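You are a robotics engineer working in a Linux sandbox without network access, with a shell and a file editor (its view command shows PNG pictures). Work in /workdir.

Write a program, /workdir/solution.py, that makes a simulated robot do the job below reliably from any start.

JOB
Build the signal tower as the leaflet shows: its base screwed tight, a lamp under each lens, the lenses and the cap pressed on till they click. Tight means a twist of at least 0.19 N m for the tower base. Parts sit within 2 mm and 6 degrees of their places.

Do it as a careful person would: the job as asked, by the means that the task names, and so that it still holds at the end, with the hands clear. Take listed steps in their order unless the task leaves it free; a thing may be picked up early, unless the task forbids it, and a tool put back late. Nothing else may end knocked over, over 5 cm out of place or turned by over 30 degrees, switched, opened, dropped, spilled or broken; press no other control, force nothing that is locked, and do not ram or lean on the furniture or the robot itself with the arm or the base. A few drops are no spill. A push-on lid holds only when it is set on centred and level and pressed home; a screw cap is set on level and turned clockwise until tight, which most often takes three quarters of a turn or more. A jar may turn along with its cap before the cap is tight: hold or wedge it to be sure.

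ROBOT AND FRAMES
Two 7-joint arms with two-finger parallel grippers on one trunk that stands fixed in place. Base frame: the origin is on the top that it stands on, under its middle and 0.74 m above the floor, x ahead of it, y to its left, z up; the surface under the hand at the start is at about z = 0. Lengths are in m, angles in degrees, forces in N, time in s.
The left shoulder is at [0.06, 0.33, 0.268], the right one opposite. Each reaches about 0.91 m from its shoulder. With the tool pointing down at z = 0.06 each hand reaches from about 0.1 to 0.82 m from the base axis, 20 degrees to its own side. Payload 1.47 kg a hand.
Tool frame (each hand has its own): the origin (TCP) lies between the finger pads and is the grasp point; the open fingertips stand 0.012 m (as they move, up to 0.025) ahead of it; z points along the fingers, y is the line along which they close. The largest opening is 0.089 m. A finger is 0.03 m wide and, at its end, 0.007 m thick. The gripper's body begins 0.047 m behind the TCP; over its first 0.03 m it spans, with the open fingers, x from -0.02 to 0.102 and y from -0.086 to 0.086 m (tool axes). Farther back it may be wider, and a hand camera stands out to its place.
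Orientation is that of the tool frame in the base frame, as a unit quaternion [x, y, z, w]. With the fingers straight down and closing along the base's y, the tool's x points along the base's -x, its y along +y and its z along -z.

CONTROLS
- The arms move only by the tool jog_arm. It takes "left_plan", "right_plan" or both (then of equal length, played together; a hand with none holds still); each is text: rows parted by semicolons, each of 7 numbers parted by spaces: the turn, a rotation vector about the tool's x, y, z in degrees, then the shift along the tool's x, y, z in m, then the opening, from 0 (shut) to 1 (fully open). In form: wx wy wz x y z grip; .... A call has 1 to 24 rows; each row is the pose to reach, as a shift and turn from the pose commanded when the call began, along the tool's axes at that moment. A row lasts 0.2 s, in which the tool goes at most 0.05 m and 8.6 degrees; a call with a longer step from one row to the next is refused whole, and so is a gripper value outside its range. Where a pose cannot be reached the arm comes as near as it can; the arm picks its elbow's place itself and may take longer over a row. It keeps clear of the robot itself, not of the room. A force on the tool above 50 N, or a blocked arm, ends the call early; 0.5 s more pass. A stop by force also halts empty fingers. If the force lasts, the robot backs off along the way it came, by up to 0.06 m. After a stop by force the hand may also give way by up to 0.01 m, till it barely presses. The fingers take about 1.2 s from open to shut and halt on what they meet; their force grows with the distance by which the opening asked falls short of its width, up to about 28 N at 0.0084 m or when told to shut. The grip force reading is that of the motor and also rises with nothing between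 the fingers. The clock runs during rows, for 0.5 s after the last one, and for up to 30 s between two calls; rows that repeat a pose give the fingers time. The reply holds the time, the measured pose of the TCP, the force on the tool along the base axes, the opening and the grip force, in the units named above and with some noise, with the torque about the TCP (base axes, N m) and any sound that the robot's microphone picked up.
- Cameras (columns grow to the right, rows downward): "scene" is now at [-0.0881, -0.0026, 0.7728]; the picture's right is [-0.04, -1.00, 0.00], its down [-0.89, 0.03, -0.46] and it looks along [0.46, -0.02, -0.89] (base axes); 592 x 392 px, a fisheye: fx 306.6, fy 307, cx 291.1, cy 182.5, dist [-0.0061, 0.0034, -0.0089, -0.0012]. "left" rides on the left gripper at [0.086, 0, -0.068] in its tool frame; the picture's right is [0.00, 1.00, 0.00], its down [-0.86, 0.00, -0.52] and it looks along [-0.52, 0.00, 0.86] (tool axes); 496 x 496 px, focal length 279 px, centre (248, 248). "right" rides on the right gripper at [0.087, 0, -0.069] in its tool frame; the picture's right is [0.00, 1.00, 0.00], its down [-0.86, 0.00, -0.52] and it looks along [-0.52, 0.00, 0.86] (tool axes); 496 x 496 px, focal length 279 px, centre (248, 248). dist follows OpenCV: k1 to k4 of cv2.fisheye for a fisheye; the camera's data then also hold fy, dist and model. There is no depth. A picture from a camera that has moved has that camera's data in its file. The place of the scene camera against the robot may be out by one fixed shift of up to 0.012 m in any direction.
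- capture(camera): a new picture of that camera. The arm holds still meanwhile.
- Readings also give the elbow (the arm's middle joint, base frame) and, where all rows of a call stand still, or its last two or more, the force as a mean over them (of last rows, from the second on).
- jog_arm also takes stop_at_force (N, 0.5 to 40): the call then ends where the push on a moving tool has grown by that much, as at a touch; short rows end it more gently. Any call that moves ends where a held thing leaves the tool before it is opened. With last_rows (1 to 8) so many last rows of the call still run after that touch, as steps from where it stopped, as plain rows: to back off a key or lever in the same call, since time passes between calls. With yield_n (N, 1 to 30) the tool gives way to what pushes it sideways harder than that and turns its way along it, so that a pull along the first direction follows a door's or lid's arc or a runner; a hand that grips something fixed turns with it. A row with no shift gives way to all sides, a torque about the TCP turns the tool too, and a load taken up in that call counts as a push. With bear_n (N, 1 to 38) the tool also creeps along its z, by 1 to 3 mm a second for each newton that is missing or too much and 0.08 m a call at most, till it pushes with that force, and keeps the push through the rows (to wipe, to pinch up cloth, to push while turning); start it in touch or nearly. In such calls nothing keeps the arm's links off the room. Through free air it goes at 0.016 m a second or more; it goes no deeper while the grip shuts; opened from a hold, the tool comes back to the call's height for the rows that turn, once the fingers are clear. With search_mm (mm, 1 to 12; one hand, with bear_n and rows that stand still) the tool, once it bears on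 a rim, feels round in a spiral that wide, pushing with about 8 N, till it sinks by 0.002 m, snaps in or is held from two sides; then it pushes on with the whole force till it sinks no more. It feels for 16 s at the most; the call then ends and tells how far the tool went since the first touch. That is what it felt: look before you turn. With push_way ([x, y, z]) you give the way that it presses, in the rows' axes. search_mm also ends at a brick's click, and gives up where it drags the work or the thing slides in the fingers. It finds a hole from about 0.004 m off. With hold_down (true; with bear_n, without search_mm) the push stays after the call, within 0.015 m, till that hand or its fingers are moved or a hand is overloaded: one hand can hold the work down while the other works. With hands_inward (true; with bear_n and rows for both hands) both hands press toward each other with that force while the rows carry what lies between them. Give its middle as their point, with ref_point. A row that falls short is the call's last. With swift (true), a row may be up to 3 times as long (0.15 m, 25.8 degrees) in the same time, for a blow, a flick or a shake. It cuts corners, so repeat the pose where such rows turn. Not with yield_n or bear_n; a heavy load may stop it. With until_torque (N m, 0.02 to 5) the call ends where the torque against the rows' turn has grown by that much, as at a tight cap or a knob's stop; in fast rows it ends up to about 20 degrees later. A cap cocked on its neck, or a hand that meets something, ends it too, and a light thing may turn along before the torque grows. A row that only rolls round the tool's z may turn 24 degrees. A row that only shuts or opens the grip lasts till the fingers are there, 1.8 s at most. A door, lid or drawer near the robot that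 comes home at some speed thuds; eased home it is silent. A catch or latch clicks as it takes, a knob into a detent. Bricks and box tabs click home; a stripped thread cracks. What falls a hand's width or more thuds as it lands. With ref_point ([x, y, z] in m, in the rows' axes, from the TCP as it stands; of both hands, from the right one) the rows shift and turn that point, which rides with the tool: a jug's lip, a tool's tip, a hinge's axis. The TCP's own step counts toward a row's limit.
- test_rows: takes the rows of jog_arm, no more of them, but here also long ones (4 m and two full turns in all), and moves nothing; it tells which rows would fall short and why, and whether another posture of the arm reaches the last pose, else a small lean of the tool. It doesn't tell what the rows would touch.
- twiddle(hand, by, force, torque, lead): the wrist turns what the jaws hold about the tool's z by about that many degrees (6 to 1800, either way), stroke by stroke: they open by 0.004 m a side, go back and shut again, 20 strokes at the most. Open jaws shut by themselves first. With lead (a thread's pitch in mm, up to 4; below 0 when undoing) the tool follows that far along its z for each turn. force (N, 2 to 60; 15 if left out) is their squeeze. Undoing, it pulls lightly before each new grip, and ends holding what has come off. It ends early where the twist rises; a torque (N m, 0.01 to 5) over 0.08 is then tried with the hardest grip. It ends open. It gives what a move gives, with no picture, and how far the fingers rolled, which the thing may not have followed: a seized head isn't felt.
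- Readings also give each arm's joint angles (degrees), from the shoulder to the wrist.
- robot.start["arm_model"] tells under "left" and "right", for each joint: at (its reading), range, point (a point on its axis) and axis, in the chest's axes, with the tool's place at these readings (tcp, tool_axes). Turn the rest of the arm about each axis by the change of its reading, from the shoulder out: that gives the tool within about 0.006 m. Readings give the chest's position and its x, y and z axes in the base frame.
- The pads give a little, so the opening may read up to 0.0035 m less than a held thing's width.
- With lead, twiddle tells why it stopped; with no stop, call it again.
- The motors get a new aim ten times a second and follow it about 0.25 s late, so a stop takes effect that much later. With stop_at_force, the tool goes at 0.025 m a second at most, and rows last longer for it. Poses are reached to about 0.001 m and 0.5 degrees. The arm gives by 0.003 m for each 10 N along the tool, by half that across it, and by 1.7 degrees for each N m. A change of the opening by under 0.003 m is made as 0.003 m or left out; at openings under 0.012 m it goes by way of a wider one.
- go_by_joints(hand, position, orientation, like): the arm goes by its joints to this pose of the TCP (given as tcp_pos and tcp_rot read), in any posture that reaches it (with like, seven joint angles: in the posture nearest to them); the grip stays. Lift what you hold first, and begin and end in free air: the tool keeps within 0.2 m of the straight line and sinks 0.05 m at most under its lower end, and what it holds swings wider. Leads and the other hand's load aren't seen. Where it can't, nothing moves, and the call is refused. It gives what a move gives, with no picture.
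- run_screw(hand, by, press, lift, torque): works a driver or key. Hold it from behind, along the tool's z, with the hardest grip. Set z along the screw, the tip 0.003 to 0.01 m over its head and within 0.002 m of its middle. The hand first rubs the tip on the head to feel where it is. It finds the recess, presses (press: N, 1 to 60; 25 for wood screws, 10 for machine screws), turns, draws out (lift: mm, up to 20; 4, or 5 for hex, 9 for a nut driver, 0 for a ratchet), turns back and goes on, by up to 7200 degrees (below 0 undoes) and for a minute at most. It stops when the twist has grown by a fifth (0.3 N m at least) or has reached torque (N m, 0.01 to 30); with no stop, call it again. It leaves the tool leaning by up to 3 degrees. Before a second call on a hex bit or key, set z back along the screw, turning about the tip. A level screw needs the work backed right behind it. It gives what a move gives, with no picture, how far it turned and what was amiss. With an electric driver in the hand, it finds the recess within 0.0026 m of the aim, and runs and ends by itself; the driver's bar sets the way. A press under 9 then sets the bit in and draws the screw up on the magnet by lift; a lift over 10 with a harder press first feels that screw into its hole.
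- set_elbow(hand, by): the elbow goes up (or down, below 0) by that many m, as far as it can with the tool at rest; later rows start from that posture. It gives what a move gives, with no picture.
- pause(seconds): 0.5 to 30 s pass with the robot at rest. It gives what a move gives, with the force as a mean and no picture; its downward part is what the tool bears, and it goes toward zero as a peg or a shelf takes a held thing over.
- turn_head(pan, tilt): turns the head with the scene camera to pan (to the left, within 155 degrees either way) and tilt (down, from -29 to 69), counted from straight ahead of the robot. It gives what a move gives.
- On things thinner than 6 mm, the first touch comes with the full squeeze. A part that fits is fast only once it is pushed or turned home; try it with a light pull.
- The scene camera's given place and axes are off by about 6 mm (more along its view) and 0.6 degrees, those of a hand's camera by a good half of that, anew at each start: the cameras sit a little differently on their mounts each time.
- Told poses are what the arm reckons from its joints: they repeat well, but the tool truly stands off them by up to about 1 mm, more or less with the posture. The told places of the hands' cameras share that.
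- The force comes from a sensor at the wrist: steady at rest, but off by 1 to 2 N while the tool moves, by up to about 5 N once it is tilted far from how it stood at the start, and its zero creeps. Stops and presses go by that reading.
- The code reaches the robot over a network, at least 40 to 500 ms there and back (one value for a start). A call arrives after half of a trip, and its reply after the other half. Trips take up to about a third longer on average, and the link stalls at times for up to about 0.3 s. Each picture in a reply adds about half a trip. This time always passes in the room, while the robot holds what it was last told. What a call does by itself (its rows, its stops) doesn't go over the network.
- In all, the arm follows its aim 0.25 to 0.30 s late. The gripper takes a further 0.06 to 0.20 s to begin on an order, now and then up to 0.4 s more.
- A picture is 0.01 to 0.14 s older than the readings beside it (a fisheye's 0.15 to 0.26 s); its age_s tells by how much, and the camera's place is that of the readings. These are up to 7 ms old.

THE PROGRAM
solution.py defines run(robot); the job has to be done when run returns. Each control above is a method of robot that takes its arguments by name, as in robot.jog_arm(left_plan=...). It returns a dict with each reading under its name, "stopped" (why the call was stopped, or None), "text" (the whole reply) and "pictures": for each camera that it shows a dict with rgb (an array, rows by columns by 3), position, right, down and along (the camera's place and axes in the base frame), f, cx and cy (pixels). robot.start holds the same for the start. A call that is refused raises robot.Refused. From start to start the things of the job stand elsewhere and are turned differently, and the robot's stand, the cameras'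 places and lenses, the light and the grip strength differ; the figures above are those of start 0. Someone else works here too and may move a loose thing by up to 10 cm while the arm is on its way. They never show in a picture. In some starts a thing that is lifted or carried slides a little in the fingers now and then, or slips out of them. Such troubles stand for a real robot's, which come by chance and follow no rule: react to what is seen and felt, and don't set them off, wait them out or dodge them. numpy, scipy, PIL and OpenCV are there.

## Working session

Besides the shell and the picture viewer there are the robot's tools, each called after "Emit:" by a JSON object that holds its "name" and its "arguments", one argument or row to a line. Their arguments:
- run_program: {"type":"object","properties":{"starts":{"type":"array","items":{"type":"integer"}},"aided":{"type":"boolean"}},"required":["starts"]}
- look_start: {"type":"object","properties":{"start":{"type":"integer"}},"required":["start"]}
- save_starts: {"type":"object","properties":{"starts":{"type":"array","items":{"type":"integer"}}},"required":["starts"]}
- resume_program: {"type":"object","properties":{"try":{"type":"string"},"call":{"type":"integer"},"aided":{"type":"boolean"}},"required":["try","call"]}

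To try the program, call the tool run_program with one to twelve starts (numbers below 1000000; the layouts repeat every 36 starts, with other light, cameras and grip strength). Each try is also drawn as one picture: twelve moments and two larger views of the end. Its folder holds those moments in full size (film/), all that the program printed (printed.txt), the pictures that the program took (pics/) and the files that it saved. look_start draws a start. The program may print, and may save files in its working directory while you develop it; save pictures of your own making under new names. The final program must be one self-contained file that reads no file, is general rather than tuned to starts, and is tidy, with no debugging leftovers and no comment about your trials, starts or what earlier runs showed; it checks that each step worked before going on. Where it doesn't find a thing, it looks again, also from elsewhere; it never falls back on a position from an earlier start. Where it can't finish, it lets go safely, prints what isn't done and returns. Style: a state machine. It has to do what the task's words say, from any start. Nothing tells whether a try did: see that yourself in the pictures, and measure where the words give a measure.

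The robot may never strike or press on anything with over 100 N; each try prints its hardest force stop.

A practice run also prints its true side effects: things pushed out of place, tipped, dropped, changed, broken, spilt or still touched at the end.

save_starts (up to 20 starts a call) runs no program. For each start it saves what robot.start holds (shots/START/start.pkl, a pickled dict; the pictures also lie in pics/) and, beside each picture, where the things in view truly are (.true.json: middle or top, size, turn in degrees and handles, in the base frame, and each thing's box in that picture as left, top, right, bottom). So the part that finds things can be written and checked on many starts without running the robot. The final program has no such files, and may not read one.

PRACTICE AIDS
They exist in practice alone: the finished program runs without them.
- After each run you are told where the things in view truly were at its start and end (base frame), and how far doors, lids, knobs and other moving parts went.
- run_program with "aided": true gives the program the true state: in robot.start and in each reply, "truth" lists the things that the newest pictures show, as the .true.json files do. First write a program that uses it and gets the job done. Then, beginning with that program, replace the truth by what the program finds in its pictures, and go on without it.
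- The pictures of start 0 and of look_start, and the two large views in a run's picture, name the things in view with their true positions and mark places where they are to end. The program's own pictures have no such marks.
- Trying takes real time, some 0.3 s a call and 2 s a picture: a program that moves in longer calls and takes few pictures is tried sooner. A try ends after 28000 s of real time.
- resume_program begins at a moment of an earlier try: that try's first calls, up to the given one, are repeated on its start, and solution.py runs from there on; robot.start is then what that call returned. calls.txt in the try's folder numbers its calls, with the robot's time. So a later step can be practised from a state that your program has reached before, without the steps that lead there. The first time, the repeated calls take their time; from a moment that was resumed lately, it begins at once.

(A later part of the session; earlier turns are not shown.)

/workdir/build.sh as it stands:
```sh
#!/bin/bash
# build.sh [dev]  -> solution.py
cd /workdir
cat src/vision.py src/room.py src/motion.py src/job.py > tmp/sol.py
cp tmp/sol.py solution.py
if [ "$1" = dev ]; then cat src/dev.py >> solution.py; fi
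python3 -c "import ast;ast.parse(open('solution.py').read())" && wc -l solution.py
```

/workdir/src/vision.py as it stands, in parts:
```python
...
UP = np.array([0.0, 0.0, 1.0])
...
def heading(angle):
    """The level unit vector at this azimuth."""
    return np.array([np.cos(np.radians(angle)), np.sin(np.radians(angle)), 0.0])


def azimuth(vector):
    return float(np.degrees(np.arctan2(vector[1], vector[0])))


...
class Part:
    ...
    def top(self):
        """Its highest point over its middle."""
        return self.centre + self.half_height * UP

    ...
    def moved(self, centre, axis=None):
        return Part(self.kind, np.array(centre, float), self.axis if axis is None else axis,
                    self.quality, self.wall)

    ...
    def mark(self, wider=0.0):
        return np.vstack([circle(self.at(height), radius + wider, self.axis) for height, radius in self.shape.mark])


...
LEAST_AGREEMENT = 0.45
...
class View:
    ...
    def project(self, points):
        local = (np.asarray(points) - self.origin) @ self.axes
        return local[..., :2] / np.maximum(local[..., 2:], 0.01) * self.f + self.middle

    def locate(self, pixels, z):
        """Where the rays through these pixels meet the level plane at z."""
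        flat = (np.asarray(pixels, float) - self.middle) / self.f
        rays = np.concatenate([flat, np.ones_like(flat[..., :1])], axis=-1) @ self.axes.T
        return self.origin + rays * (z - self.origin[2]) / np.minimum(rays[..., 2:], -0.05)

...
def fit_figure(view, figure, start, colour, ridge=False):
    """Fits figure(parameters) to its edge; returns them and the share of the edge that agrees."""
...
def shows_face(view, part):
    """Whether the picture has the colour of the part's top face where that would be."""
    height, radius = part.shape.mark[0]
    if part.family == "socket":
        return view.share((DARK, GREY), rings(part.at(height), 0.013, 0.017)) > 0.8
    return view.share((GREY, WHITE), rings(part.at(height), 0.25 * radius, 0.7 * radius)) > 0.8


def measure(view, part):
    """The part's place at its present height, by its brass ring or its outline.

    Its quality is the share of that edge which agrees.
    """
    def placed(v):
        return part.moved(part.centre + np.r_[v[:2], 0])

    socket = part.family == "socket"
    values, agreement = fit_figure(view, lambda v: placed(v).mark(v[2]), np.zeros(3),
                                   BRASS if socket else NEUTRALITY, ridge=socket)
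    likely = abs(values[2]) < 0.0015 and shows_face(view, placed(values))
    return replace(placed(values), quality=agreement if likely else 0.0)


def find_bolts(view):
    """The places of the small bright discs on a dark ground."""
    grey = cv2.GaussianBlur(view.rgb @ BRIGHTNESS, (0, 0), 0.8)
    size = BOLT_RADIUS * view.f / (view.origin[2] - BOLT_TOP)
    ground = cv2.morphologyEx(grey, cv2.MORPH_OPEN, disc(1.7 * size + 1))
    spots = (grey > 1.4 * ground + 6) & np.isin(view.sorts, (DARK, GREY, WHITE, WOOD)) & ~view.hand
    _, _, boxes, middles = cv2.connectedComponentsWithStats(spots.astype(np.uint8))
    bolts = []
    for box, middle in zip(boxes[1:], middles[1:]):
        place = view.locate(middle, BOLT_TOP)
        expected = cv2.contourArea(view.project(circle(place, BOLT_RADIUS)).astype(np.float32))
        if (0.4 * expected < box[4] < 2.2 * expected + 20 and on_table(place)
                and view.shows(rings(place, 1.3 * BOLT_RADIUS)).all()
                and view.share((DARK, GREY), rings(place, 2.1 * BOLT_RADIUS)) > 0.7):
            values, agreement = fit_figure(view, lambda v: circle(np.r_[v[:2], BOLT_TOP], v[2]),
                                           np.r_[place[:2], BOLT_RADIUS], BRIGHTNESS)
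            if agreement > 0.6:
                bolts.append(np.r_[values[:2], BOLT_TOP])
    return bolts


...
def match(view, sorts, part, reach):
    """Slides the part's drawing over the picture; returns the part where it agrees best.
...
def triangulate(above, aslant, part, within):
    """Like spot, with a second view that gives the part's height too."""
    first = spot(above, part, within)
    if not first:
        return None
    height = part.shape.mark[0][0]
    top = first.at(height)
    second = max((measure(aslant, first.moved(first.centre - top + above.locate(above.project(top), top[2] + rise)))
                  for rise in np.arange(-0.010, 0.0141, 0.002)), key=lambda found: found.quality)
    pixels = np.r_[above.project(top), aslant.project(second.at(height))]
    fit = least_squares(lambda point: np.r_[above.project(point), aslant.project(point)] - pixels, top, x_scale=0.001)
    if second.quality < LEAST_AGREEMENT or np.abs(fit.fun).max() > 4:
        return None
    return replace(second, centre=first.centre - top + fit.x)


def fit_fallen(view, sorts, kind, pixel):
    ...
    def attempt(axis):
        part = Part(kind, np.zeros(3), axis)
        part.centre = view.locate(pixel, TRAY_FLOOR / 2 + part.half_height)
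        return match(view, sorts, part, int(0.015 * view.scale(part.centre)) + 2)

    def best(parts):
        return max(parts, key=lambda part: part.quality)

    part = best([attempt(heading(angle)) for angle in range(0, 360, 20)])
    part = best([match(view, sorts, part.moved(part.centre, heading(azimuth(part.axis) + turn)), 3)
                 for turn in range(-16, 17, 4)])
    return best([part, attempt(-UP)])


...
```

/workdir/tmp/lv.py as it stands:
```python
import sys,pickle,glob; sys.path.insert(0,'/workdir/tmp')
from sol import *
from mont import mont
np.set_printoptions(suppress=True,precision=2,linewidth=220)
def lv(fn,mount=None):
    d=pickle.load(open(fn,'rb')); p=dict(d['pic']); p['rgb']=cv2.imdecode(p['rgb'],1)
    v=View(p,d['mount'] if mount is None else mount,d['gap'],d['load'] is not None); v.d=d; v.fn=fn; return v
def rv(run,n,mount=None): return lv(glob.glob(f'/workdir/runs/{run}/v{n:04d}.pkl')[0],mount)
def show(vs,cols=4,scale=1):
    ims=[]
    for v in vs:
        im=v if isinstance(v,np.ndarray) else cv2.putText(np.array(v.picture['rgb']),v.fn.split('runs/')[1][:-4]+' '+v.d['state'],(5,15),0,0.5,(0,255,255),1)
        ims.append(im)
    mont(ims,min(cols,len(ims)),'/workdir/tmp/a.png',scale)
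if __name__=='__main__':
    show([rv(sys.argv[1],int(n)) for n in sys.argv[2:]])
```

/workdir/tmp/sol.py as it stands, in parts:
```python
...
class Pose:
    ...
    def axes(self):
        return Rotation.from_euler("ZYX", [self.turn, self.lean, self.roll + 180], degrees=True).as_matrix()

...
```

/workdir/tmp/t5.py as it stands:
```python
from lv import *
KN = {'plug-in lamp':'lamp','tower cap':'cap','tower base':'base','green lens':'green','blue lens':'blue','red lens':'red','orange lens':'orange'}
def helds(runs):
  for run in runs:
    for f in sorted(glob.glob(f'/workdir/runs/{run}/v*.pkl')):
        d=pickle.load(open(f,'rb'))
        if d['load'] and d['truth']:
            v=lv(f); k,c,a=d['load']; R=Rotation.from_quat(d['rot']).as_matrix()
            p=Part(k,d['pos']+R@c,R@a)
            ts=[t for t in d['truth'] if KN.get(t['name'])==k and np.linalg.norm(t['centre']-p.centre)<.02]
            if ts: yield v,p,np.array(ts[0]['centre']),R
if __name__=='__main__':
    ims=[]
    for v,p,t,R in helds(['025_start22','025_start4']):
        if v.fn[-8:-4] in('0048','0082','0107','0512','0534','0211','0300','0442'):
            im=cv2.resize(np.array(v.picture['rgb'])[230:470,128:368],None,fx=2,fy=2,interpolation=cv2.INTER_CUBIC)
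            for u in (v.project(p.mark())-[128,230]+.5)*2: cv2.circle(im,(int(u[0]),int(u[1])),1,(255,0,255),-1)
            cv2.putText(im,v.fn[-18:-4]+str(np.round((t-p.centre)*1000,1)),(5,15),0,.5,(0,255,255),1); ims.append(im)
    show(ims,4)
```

```bash
cd /workdir && python3 - <<'E'
p='src/vision.py'; s=open(p).read()
def rep(a,b):
    global s
    assert s.count(a)>=1,a
    s=s.replace(a,b)
old=s[s.index("def measure(view, part):"):s.index("def find_bolts")]
rep(old,'''def fit_part(view, part, ways):
    """The part, shifted along these two ways to fit its brass ring or its outline in the picture.

    Its quality is the share of that edge which agrees.
    """
    def placed(v):
        return part.moved(part.centre + v[:2] @ ways)

    socket = part.family == "socket"
    values, agreement = fit_figure(view, lambda v: placed(v).mark(v[2]), np.zeros(3),
                                   BRASS if socket else NEUTRALITY, ridge=socket)
    return replace(placed(values), quality=agreement if abs(values[2]) < 0.0015 else 0.0)


def measure(view, part):
    """The part's place at its present height."""
    found = fit_part(view, part, np.eye(3)[:2])
    return found if shows_face(view, found) else replace(found, quality=0.0)


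def best_of(parts):
    return max(parts, key=lambda part: part.quality)


def find_slide(view, part):
    """How far an upright part has slid down in the fingers; none if the picture doesn't tell."""
    found = best_of(fit_part(view, part.moved(part.centre - slide * UP), np.array([UP, view.axes[:, 0]]))
                    for slide in np.arange(-0.002, 0.0141, 0.002))
    return part.centre[2] - found.centre[2] if found.quality > LEAST_AGREEMENT else 0.0


''')
rep('''    second = max((measure(aslant, first.moved(first.centre - top + above.locate(above.project(top), top[2] + rise)))
                  for rise in np.arange(-0.010, 0.0141, 0.002)), key=lambda found: found.quality)
''','''    ray = (top - above.origin) / (top - above.origin)[2]
    second = best_of(measure(aslant, first.moved(first.centre + rise * ray))
                     for rise in np.arange(-0.010, 0.0141, 0.002))
''')
rep('''    def best(parts):
        return max(parts, key=lambda part: part.quality)

    part = best([attempt(heading(angle)) for angle in range(0, 360, 20)])
    part = best([match(view, sorts, part.moved(part.centre, heading(azimuth(part.axis) + turn)), 3)
                 for turn in range(-16, 17, 4)])
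    return best([part, attempt(-UP)])
''','''    part = best_of(attempt(heading(angle)) for angle in range(0, 360, 20))
    part = best_of(match(view, sorts, part.moved(part.centre, heading(azimuth(part.axis) + turn)), 3)
                   for turn in range(-16, 17, 4))
    return best_of([part, attempt(-UP)])
''')
open(p,'w').write(s)
E
./build.sh dev; cd tmp; cat > t8.py <<'E'
from t5 import *
import collections
res=collections.defaultdict(list)
for v,p,t,R in helds(sys.argv[1:]):
    if not p.upright: continue
    fs=[fit_part(v,p.moved(p.centre-s*UP),np.array([UP,v.axes[:,0]])) for s in np.arange(-.008,.0141,.002)]
    f=best_of(fs); o=[g.quality for g in fs if abs(g.centre[2]-f.centre[2])>.002]
    res[p.family].append(f"{(f.centre[2]-t[2])*1000:.1f}({f.quality:.2f}/{max(o+[0]):.2f})".replace('0.','.'))
for k,v in res.items(): print(k,' '.join(v))
E
OMP_NUM_THREADS=1 python3 t8.py 024_start{1,5} 025_start{2,4,8,13,22,25}
```

```text
1682 solution.py
socket .0(1.00/.49) .3(1.00/.57) -.2(1.00/.49) .6(1.00/.54) .1(1.00/.54) .2(1.00/.60) .2(1.00/.60) -.6(1.00/.56) .4(1.00/.51) .1(1.00/.50) .5(1.00/.54) -.8(1.00/.50) .4(1.00/.53) .4(1.00/.57) .4(1.00/.64) .5(1.00/.54) .0(1.00/.58) .7(1.00/.56) -.6(1.00/.56) -.4(1.00/.58) -.1(1.00/.69) -.8(1.00/.53) -.6(1.00/.58) -.2(1.00/.54) .1(1.00/.51) -.4(.99/.78) -.8(1.00/.54) -.7(1.00/.51) .1(1.00/.46) -.2(1.00/.53) -.6(1.00/.54) .1(1.00/.65) .1(1.00/.49) -.3(1.00/.50) .8(1.00/.51) -.4(1.00/.57) .2(1.00/.60) -.1(1.00/.67) -.1(1.00/.53) -.0(1.00/.49) .1(1.00/.50) -.6(1.00/.58)
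lamp .1(.56/.46) -.1(.71/.67) .1(.74/.69) 6.7(.71/.68) -7.0(.61/.56) 6.9(.65/.65) .5(.62/.56) 6.9(.62/.56) .1(.68/.56) -.0(.64/.60) -2.4(.65/.60) -2.2(.68/.60) .3(.64/.56) .8(.56/.54) -2.2(.64/.61) -.6(.61/.58) .3(.61/.57) -.9(.67/.53) .3(.65/.62) 6.5(.64/.60) -.5(.76/.74) .0(.74/.57) -7.9(.60/.56) .6(.72/.64) -.4(.76/.69) .4(.64/.62) 7.9(.72/.62) -8.1(.72/.69) -1.0(.74/.65) -1.4(.65/.65) .1(.57/.53)
cap -.7(.88/.46) .3(.79/.42) .6(.78/.47) -.8(.83/.46) -1.3(.72/.39) -.7(.82/.42)
```

```bash
cd /workdir && cat src/job.py
```

```text
# ---------------------------------------------------------------------------- the job

SURVEY_PLACES = ((0.26, 0.38), (0.42, 0.34), (0.42, 0.13), (0.25, 0.12))
SEARCH_PLACES = SURVEY_PLACES + ((0.34, 0.0), (0.14, 0.15), (0.36, 0.52), (0.54, 0.44), (0.18, 0.54),
                                 (0.02, 0.16), (0.0, 0.52))
SIGHT_DISTANCES = (0.13, 0.16, 0.20, 0.25, 0.30)
FINGER_ROOM = 0.016
TIGHT_TORQUE, SEAT_FORCE, CLICK_FORCES = 0.30, 8.0, (22.0, 28.0, 34.0)
ATTEMPTS_A_PART = 20


class GivingUp(Exception):
    """A part has been tried often enough."""


class State(Enum):
    PREPARE = auto()
    SURVEY = auto()
    CALIBRATE = auto()
    CHOOSE = auto()
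    SEARCH = auto()
    APPROACH = auto()
    GRIP = auto()
    TURN_OVER = auto()
    PUT_DOWN = auto()
    CARRY = auto()
    SEAT = auto()
    SCREW = auto()
    PRESS = auto()
    INSPECT = auto()
    RECOVER = auto()
    FINISH = auto()
    END = auto()


def sighting(pose, target, distance):
    """The pose, shifted so that its camera sees the target from this far, along the fingers."""
    return pose.with_point([0.086 - 0.09 * distance, 0, distance - 0.068], target)


def grasp_pose(part, turn, lean, ground):
    """Where the tool stands to take the part."""
    pose = Pose(part.top, turn, lean)
    reach = tip_reach(2 * part.shape.radius)
    depth = part.shape.grip_depth if not part.lying else part.shape.radius + 0.007
    pose = pose.with_point([0, 0, reach - 0.008], part.top - (depth - 0.008) * UP)
    lowest = pose.to_base([[x, 0, reach] for x in (-0.015, 0.015)])[:, 2].min()
    return pose.shifted(max(ground + 0.002 - lowest, 0) * UP)


def places_round(likely):
    """Where to look for a thing: where it is likely to be, then ever farther from there."""
    places = [np.array([x, y * sign, 0]) for x, y in SEARCH_PLACES for sign in (1, -1)]
    return [likely * [1, 1, 0]] + sorted(places, key=lambda place: apart(place, likely))


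class Guess:
    """Where round its measured place a hole may lie, given the spots that were tried in vain."""

    def __init__(self, play):
        span = np.arange(-0.005, 0.0051, 0.0002)
        self.offsets = np.dstack(np.meshgrid(span, span, [0.0]))
        self.play = play
        distance = np.linalg.norm(self.offsets, axis=2)
        self.odds = np.exp(-0.5 * (distance / 0.0008) ** 2) + 0.03 * np.exp(-0.5 * (distance / 0.002) ** 2)

    def best(self):
        odds = ndimage.gaussian_filter(self.odds, 0.5 * self.play / 0.0002, mode="constant")
        return self.offsets[np.unravel_index(odds.argmax(), odds.shape)]

    def rule_out(self, offset):
        distance = np.linalg.norm(self.offsets[..., :2] - offset[:2], axis=2)
        self.odds *= 1 - 0.97 * np.exp(-(distance / self.play) ** 6)


class Job:
    """The state machine; each state is a method that returns the next state."""

    def __init__(self, robot):
        readings = dict(robot.start)
        self.hands = [Hand(side, robot, readings) for side in ("left", "right")]
        self.hand = self.hands[0]
        self.room = Room()
        self.ready = False          # whether the table is surveyed and the cameras are calibrated
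        self.part = None            # the part in work
        self.grasp = None           # the pose in which it is taken
        self.rest = None            # the pose in which it sits on the tower
        self.fastened = False
        self.attempts = 0
        self.failed_turns = []      # turns of the tool from which the part wasn't seen well
        self.clicks = 0             # how many had been heard when the part was taken
        self.search_places = []
        self.trouble = None
        self.doubts = []

    def run(self):
        state = State.PREPARE
        while state is not State.END:
            try:
                state = self.step(state)
            except Trouble as trouble:
                self.trouble = str(trouble)
                state = State.END if state is State.FINISH else State.RECOVER
            except GivingUp:
                state = State.END if state is State.FINISH else State.FINISH
        left = LEAFLET[len(self.room.tower):]
        print(f"Not done: {', '.join(left)} ({self.trouble})." if left else "The tower is built.", *self.doubts)

    def step(self, state):
        return getattr(self, state.name.lower())()

    # ------------------------------------------------------------------------ helpers

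    @property
    def wanted(self):
        return LEAFLET[len(self.room.tower)]

    def count_attempt(self):
        self.attempts += 1
        if self.attempts > ATTEMPTS_A_PART:
            raise GivingUp

    def heard(self, sound):
        return sum(hand.heard.count(sound) for hand in self.hands)

    def travel(self, goal):
        self.hand.travel(goal, Clearance(self.room.heights()))

    def use(self, hand):
        """Takes this hand for the next moves, with the other one out of the way."""
        if hand is not self.hand:
            self.travel(self.hand.parking)
            self.hand = hand

    def hand_on_side(self, point):
        return self.hands[0 if point[1] > 0 else 1]

    def best_pose(self, poses, points, clearance):
        return min(poses, key=lambda pose: self.hand.strain(pose) + clearance.cost(pose.to_base(points)))

    def overlook(self, target):
        """A view of the table round the target from high up."""
        poses = [Pose(target, turn, -8).with_point([0.01, 0, 0.31], target) for turn in range(-180, 180, 15)]
        self.travel(self.best_pose(poses, self.hand.points(), Clearance(self.room.heights())))
        return self.hand.look()

    def seek_foot(self, likely):
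        for place in places_round(likely):
            self.use(self.hand if abs(place[1]) < 0.2 else self.hand_on_side(place))
            view = self.overlook(place)
            self.room.note(view)
            if find_foot(view):
                return
        raise Trouble("the foot wasn't found")

    def plan_grasp(self, part):
        """The hand, the grasp and the viewpoint before it that keep clearest of things and limits."""
        width = 2 * part.shape.radius
        points = hand_points(width, width + FINGER_ROOM)
        around, everything = Clearance(self.room.heights(without=part)), Clearance(self.room.heights())
        ground = self.room.ground(part.centre)
        if part.upright:
            options = [(turn, lean, 0.4 * lean) for turn in range(-180, 180, 10) for lean in (0, 10, 18, 25)]
        elif part.lying:
            along = azimuth(part.axis)
            options = [(along, 30, 0), (along + 180, 0, 60), (along, 0, 60)]
        else:
            options = [(turn, 30, 0) for turn in range(-180, 180, 10)]
        plans = []
        for hand in self.hands:
            crossing = np.clip(-60 * hand.sign * part.centre[1], 0, None) + (hand is not self.hand)
            for turn, lean, extra in options:
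                grasp = grasp_pose(part, turn, lean, ground)
                cost = (crossing + extra + hand.strain(grasp) + around.cost(grasp.to_base(points))
                        + sum(5 for failed in self.failed_turns if abs(wrap(turn - failed)) < 25))
                for distance in SIGHT_DISTANCES:
                    sight = sighting(grasp if part.upright else replace(grasp, lean=0), part.top, distance)
                    plans.append((cost + 25 * distance + 0.7 * hand.strain(sight)
                                  + everything.cost(sight.to_base(points)), hand, grasp, sight))
        return min(plans, key=lambda plan: plan[0])[1:]

    def let_go(self):
        """Opens the fingers and lifts them off the part."""
        hand, load = self.hand, self.hand.load
        hand.set_opening(2 * load.shape.radius + FINGER_ROOM)
        hand.load = None
        lowest = hand.pose.to_base(hand.points())[:, 2].min()
        hand.rise(hand.pose.carries(load).top[2] + 0.012 - lowest)

    def over_tower(self, top, gap):
        """An upright pose with the fingertips at this height on the tower's axis."""
        point = self.room.foot.centre + (top + tip_reach(gap)) * UP
        turn = self.hand.pose.turn
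        poses = [Pose(point, turn + change) for change in range(-180, 180, 15)]
        clearance, points = Clearance(self.room.heights(tower=False)), hand_points(gap)
        return min(poses, key=lambda pose: self.hand.strain(pose) + clearance.cost(pose.to_base(points))
                   + abs(pose.turn - turn) / 15)

    # ------------------------------------------------------------------------ states

    def prepare(self):
        for hand in sorted(self.hands, key=lambda hand: -abs(hand.pose.point[1])):
            hand.reset_posture()
        return State.SURVEY

    def survey(self):
        views = []
        for hand in self.hands:
            self.use(hand)
            views += [self.overlook(np.array([x, y * hand.sign, 0])) for x, y in SURVEY_PLACES]
        self.room.chart(views)
        for view in views:
            self.room.note(view)
        if not self.room.foot:
            self.seek_foot(np.mean([view.origin for view in views], axis=0))
        return State.CALIBRATE

    def calibrate(self):
        for hand in self.hands[::-1]:
            self.use(hand)
            for _ in range(3):
                views = []
                for change, distance, ahead in ((0, 0.24, 0.02), (-75, 0.18, 0.04), (0, 0.17, 0.05), (75, 0.20, 0.02)):
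                    target = self.room.foot.centre + BOLT_TOP * UP
                    turn = hand.outward(Pose(target, 0)) + change
                    pose = Pose(target, turn).with_point([ahead, 0, distance - 0.068], target)
                    self.travel(pose)
                    views.append(hand.look())
                    self.room.foot = find_foot(views[-1]) or self.room.foot
                result = calibrate(views)
                if result:
                    break
            else:
                raise Trouble("the views of the foot don't agree")
            hand.mount, self.room.foot = result
        self.ready = True
        return State.CHOOSE

    def choose(self):
        if len(self.room.tower) == len(LEAFLET):
            return State.FINISH
        socket = self.wanted not in ("lamp", "cap")
        parts = [part for part in self.room.parts if part.kind == self.wanted or (socket and part.kind == "lens")]
        if not parts:
            return State.SEARCH
        self.count_attempt()
        self.part = min(parts, key=lambda part: (part.kind != self.wanted, not part.upright,
                                                 apart(part.centre, self.room.foot.centre)))
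        return State.APPROACH

    def search(self):
        if not self.search_places:
            self.trouble = f"no {self.wanted} was found"
            return State.FINISH
        target = self.search_places.pop(0)
        self.use(self.hand_on_side(target))
        self.room.note(self.overlook(target))
        return State.CHOOSE

    def approach(self):
        """Looks at the part from above and again from just over it, with the fingers ready."""
        self.search_places = places_round(self.part.centre)
        hand, grasp, sight = self.plan_grasp(self.part)
        self.use(hand)
        hand.opening = 2 * self.part.shape.radius + FINGER_ROOM
        self.travel(sight)
        above = hand.look()
        self.room.forget(self.part)
        seen = [part for part in self.room.note(above) if part.family == self.part.family
                and apart(part.centre, self.part.centre) < 0.02]
        if not seen or seen[0].upright != self.part.upright or seen[0].axis @ self.part.axis < 0.85:
            return State.CHOOSE
        part = seen[0]
        ground = self.room.ground(part.centre)
        if part.lying:
            grasp = replace(grasp, turn=grasp.turn + wrap(azimuth(part.axis) - azimuth(self.part.axis)))
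        grasp = grasp_pose(part, grasp.turn, grasp.lean, ground)
        lowest = grasp.to_base(hand.points())[:, 2].min()
        over = grasp.shifted((part.top[2] + 0.012 - lowest) * UP)
        hand.travel(over, Clearance(self.room.heights(without=part)))
        if part.upright:
            close = hand.look()
            found = triangulate(above, close, part, 0.012)
            if not found:
                self.failed_turns.append(grasp.turn)
                self.trouble = f"the {part.kind} couldn't be measured"
                return State.CHOOSE
            part.centre = found.centre
            if part.family == "socket":
                part.identify(see_wall(close, part, []))
            if part.kind != self.wanted:
                return State.CHOOSE
            grasp = grasp_pose(part, grasp.turn, grasp.lean, part.at(0)[2])
        self.part, self.grasp = part, grasp
        return State.GRIP

    def grip(self):
        hand, part, grasp = self.hand, self.part, self.grasp
        hand.opening = 2 * part.shape.radius + FINGER_ROOM
        hand.move(grasp.at_height(hand.aim.point[2]))
        if hand.feel(grasp.point[2], 5, 0.003) and hand.pose.point[2] > grasp.point[2] + 0.004:
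            raise Trouble(f"the fingers met something over the {part.kind}")
        hand.set_opening(0.0)
        hand.load = hand.pose.holds(part)
        hand.load.centre[1] = 0
        self.room.forget(part)
        if not hand.has_load():
            raise Trouble(f"the fingers missed the {part.kind}")
        hand.rise(0.02)
        self.fastened, self.failed_turns, self.clicks = False, [], self.heard("snap")
        return State.CARRY if part.upright else State.TURN_OVER

    def turn_over(self):
        """Sets a fallen part down a quarter turn nearer to upright, or lying so that it can be."""
        self.set_down(self.grasp.lean - 90 if self.grasp.lean else 0)
        return State.CHOOSE

    def put_down(self):
        self.set_down(self.grasp.lean)
        return State.INSPECT

    def set_down(self, lean):
        hand, load = self.hand, self.hand.load
        heights = self.room.heights()
        clearance = Clearance(heights)
        taken = (heights > 0) | ~np.isin(self.room.sorts, (WOOD,))
        space = cv2.distanceTransform(np.uint8(~taken), cv2.DIST_L2, 3) * CELL
        points = np.vstack([hand_points(hand.gap, hand.gap + FINGER_ROOM), load.outline()])
        here = hand.pose.point
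        plans = []
        for place in self.room.places[::10, ::10].reshape(-1, 3):
            room = lookup(space, place) - load.shape.radius
            if room < 0.015 or not 0.24 < apart(place, hand.shoulder) < 0.55 or place[0] < 0.12:
                continue
            for turn in range(-180, 180, 20):
                pose = Pose(place, turn, lean)
                part = pose.carries(load)
                pose = pose.with_point(load.centre, place + (part.half_height + 0.001) * UP)
                facing = abs(wrap(azimuth(part.axis) - hand.outward(pose))) / 15 if part.lying and not lean else 0
                plans.append((hand.strain(pose) + 20 * apart(place, here) + 200 * max(0.05 - room, 0)
                              + facing, pose))
        plans = sorted(plans, key=lambda plan: plan[0])[:600]
        pose = min(plans, key=lambda plan: plan[0] + clearance.cost(plan[1].to_base(points)))[1]
        hand.travel(pose.shifted(0.018 * UP), clearance)
        hand.feel(pose.point[2] - 0.012, pace=0.0015)
        part = hand.pose.carries(load)
        self.let_go()
        self.room.parts.append(part.moved(part.centre, part.axis * [1, 1, 0] if part.lying else part.axis.round()))

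    def carry(self):
        """Brings the part beside the tower's top and finds where it has to go."""
        hand, room = self.hand, self.room
        for _ in range(3):
            goal = room.on_tower(room.tower + [self.wanted])
            target = room.foot.centre + room.tower_top() * UP
            around, everything = Clearance(room.heights(tower=False)), Clearance(room.heights())
            points = hand_points(hand.gap, hand.gap + FINGER_ROOM)
            plans = []
            for turn in range(-180, 180, 10):
                seat = Pose(target, turn, self.grasp.lean).with_point(hand.load.centre, goal.centre)
                cost = hand.strain(seat) + around.cost(seat.to_base(points)) + abs(wrap(turn - hand.pose.turn)) / 60
                for distance in SIGHT_DISTANCES[:3]:
                    sight = (sighting(seat, target, distance) if room.tower
                             else seat.with_point([0.06, 0, distance - 0.01], target))
                    plans.append((cost + 25 * distance + 0.7 * hand.strain(sight)
                                  + everything.cost(sight.to_base(hand.points())), seat, sight))
            _, seat, sight = min(plans, key=lambda plan: plan[0])
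            hand.travel(sight, everything)
            view = hand.look()
            foot = find_foot(view)
            if room.tower:
                top = spot(view, room.on_tower(room.tower), 0.02)
                axis = top and top.centre * [1, 1, 0]
            else:
                axis = foot and foot.centre
            if axis is not None and apart(axis, target) < 0.02:
                room.foot = Foot(axis, (foot or room.foot).turn)
                self.rest = seat.shifted(axis - target * [1, 1, 0])
                return State.SEAT
            room.foot = foot or find_foot(self.overlook(room.foot.centre)) or room.foot
        raise Trouble("the tower's top doesn't look as it should")

    def seat(self):
        """Lowers the part on to its place, and tries round about where it meets a rim."""
        hand, kind = self.hand, self.wanted
        rest = self.rest.shifted((BASE_LOOSE - BASE_SEAT if kind == "base" else 0) * UP)
        rim = SOCKET_DEPTH if kind == "lamp" else SPIGOT
        bottom = rest.carries(hand.load).at(0)[2]
        hand.move(rest.shifted(max(self.room.tower_top() + 0.012 - bottom, hand.aim.point[2] - rest.point[2]) * UP))
        guess = Guess(0.0015)
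        for _ in range(10):
            hand.move(rest.shifted(guess.best() + (rim + 0.005) * UP))
            hand.push(rest.point[2] - 0.006, SEAT_FORCE)
            if not hand.has_load():
                raise Trouble(f"the {kind} slipped out")
            offset = hand.pose.point - rest.point
            if offset[2] < 0.55 * rim:
                self.let_go()
                self.fastened = kind == "lamp"
                return {"base": State.SCREW, "lamp": State.INSPECT}.get(kind, State.PRESS)
            guess.rule_out(offset)
            hand.rise(rim + 0.005 - offset[2])
        raise Trouble(f"the {kind} doesn't go on")

    def screw(self):
        """Runs the base down its thread, then tightens it while bearing down on the foot."""
        hand, shape = self.hand, SHAPES["base"]
        width = 2 * shape.radius
        pose = self.over_tower(BASE_LOOSE + shape.height - 0.031, width)
        hand.opening = width + FINGER_ROOM
        hand.move(pose.at_height(max(hand.aim.point[2], pose.point[2] + 0.045)))
        if hand.feel(pose.point[2], 5, 0.003):
            raise Trouble("the fingers met something over the base")
        for _ in range(3):
            if hand.drive("twiddle", by=1320, force=25, torque=0.15, lead=1000 * THREAD_PITCH):
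                break
            hand.move(pose.at_height(hand.pose.point[2]))
        pose = hand.unwound(pose.shifted((BASE_SEAT - BASE_LOOSE) * UP))
        for _ in range(6):
            hand.move(pose)
            hand.set_opening(0.0)
            slack = hand.reading("wrist_torque")[2]
            stopped = hand.jog(line(pose, replace(pose, turn=pose.turn - 59), turn=3),
                               bear_n=12, until_torque=TIGHT_TORQUE)
            hand.aim = hand.pose
            twist = hand.reading("wrist_torque")[2] - slack
            hand.set_opening(width + FINGER_ROOM)
            if stopped and abs(twist) > 0.22:
                self.fastened = True
                hand.reset_posture()
                return State.INSPECT
        raise Trouble("the base doesn't come tight")

    def press(self):
        """Presses on the part's top with the shut fingers till it clicks."""
        hand = self.hand
        pose = self.over_tower(self.room.on_tower(self.room.tower + [self.wanted]).top[2], 0.0)
        hand.move(pose.at_height(max(hand.aim.point[2], pose.point[2] + 0.022)))
        hand.set_opening(0.0)
        for force in CLICK_FORCES:
            hand.move(pose.shifted(0.008 * UP))
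            hand.push(pose.point[2] - 0.005, force)
            hand.rise(0.008)
            if self.heard("snap") > self.clicks:
                break
        else:
            self.doubts.append(f"No click was heard from the {self.wanted}.")
        self.fastened = True
        return State.INSPECT

    def inspect(self):
        """Looks at the tower's top from above and from aslant, and goes on from what stands there."""
        hand, room = self.hand, self.room
        stages = [LEAFLET[:count] for count in range(len(room.tower) + 1, 0, -1)]
        goal = room.on_tower(stages[0])
        pose = self.over_tower(goal.top[2] + 0.045, FULL_GAP)
        hand.opening = 0.075
        views = []
        for sight in (pose, sighting(pose, goal.top, 0.13)):
            self.travel(sight)
            views.append(hand.look())
        for stage in stages:
            goal = room.on_tower(stage)
            found = triangulate(*views, goal, 0.015)
            if found:
                break
        else:
            was = room.foot.centre
            self.seek_foot(was)
            if apart(was, room.foot.centre) > 0.005:
                return State.INSPECT
            if room.tower:
                raise Trouble("the tower's top doesn't look as it should")
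            return State.CHOOSE
        if len(stage) <= len(room.tower):
            room.tower = list(stage)
            return State.CHOOSE
        centred, high = apart(found.centre, goal.centre) < 0.003, found.centre[2] - goal.centre[2]
        if centred and high < 0.003 and (self.fastened or goal.kind == "lamp"):
            room.tower.append(goal.kind)
            self.attempts, self.fastened = 0, False
            return State.CHOOSE
        self.count_attempt()
        if centred and goal.kind == "base" and high < BASE_LOOSE - BASE_SEAT + 0.003:
            return State.SCREW
        if centred and high < 0.003:
            return State.PRESS
        self.part, self.grasp = found, grasp_pose(found, pose.turn, 0, 0)
        self.travel(pose)
        return State.GRIP

    def recover(self):
        """Gets the hand free after a trouble."""
        hand = self.hand
        self.count_attempt()
        hand.ease()
        if hand.has_load():
            hand.rise(0.035)
            return State.PUT_DOWN
        if hand.load is not None:
            self.search_places = places_round(hand.pose.point)
            hand.load = None
            hand.set_opening(hand.gap + FINGER_ROOM)
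        hand.reset_posture()
        return State.INSPECT if self.ready else State.PREPARE

    def finish(self):
        """Sets down what is still held and takes the hand away."""
        hand = self.hand
        if hand.has_load():
            hand.ease()
            hand.rise(0.035)
            self.set_down(self.grasp.lean)
        hand.load = None
        self.travel(hand.parking)
        if self.heard("pop"):
            self.doubts.append("A lens was heard to come loose.")
        return State.END


def run(robot):
    Job(robot).run()
```

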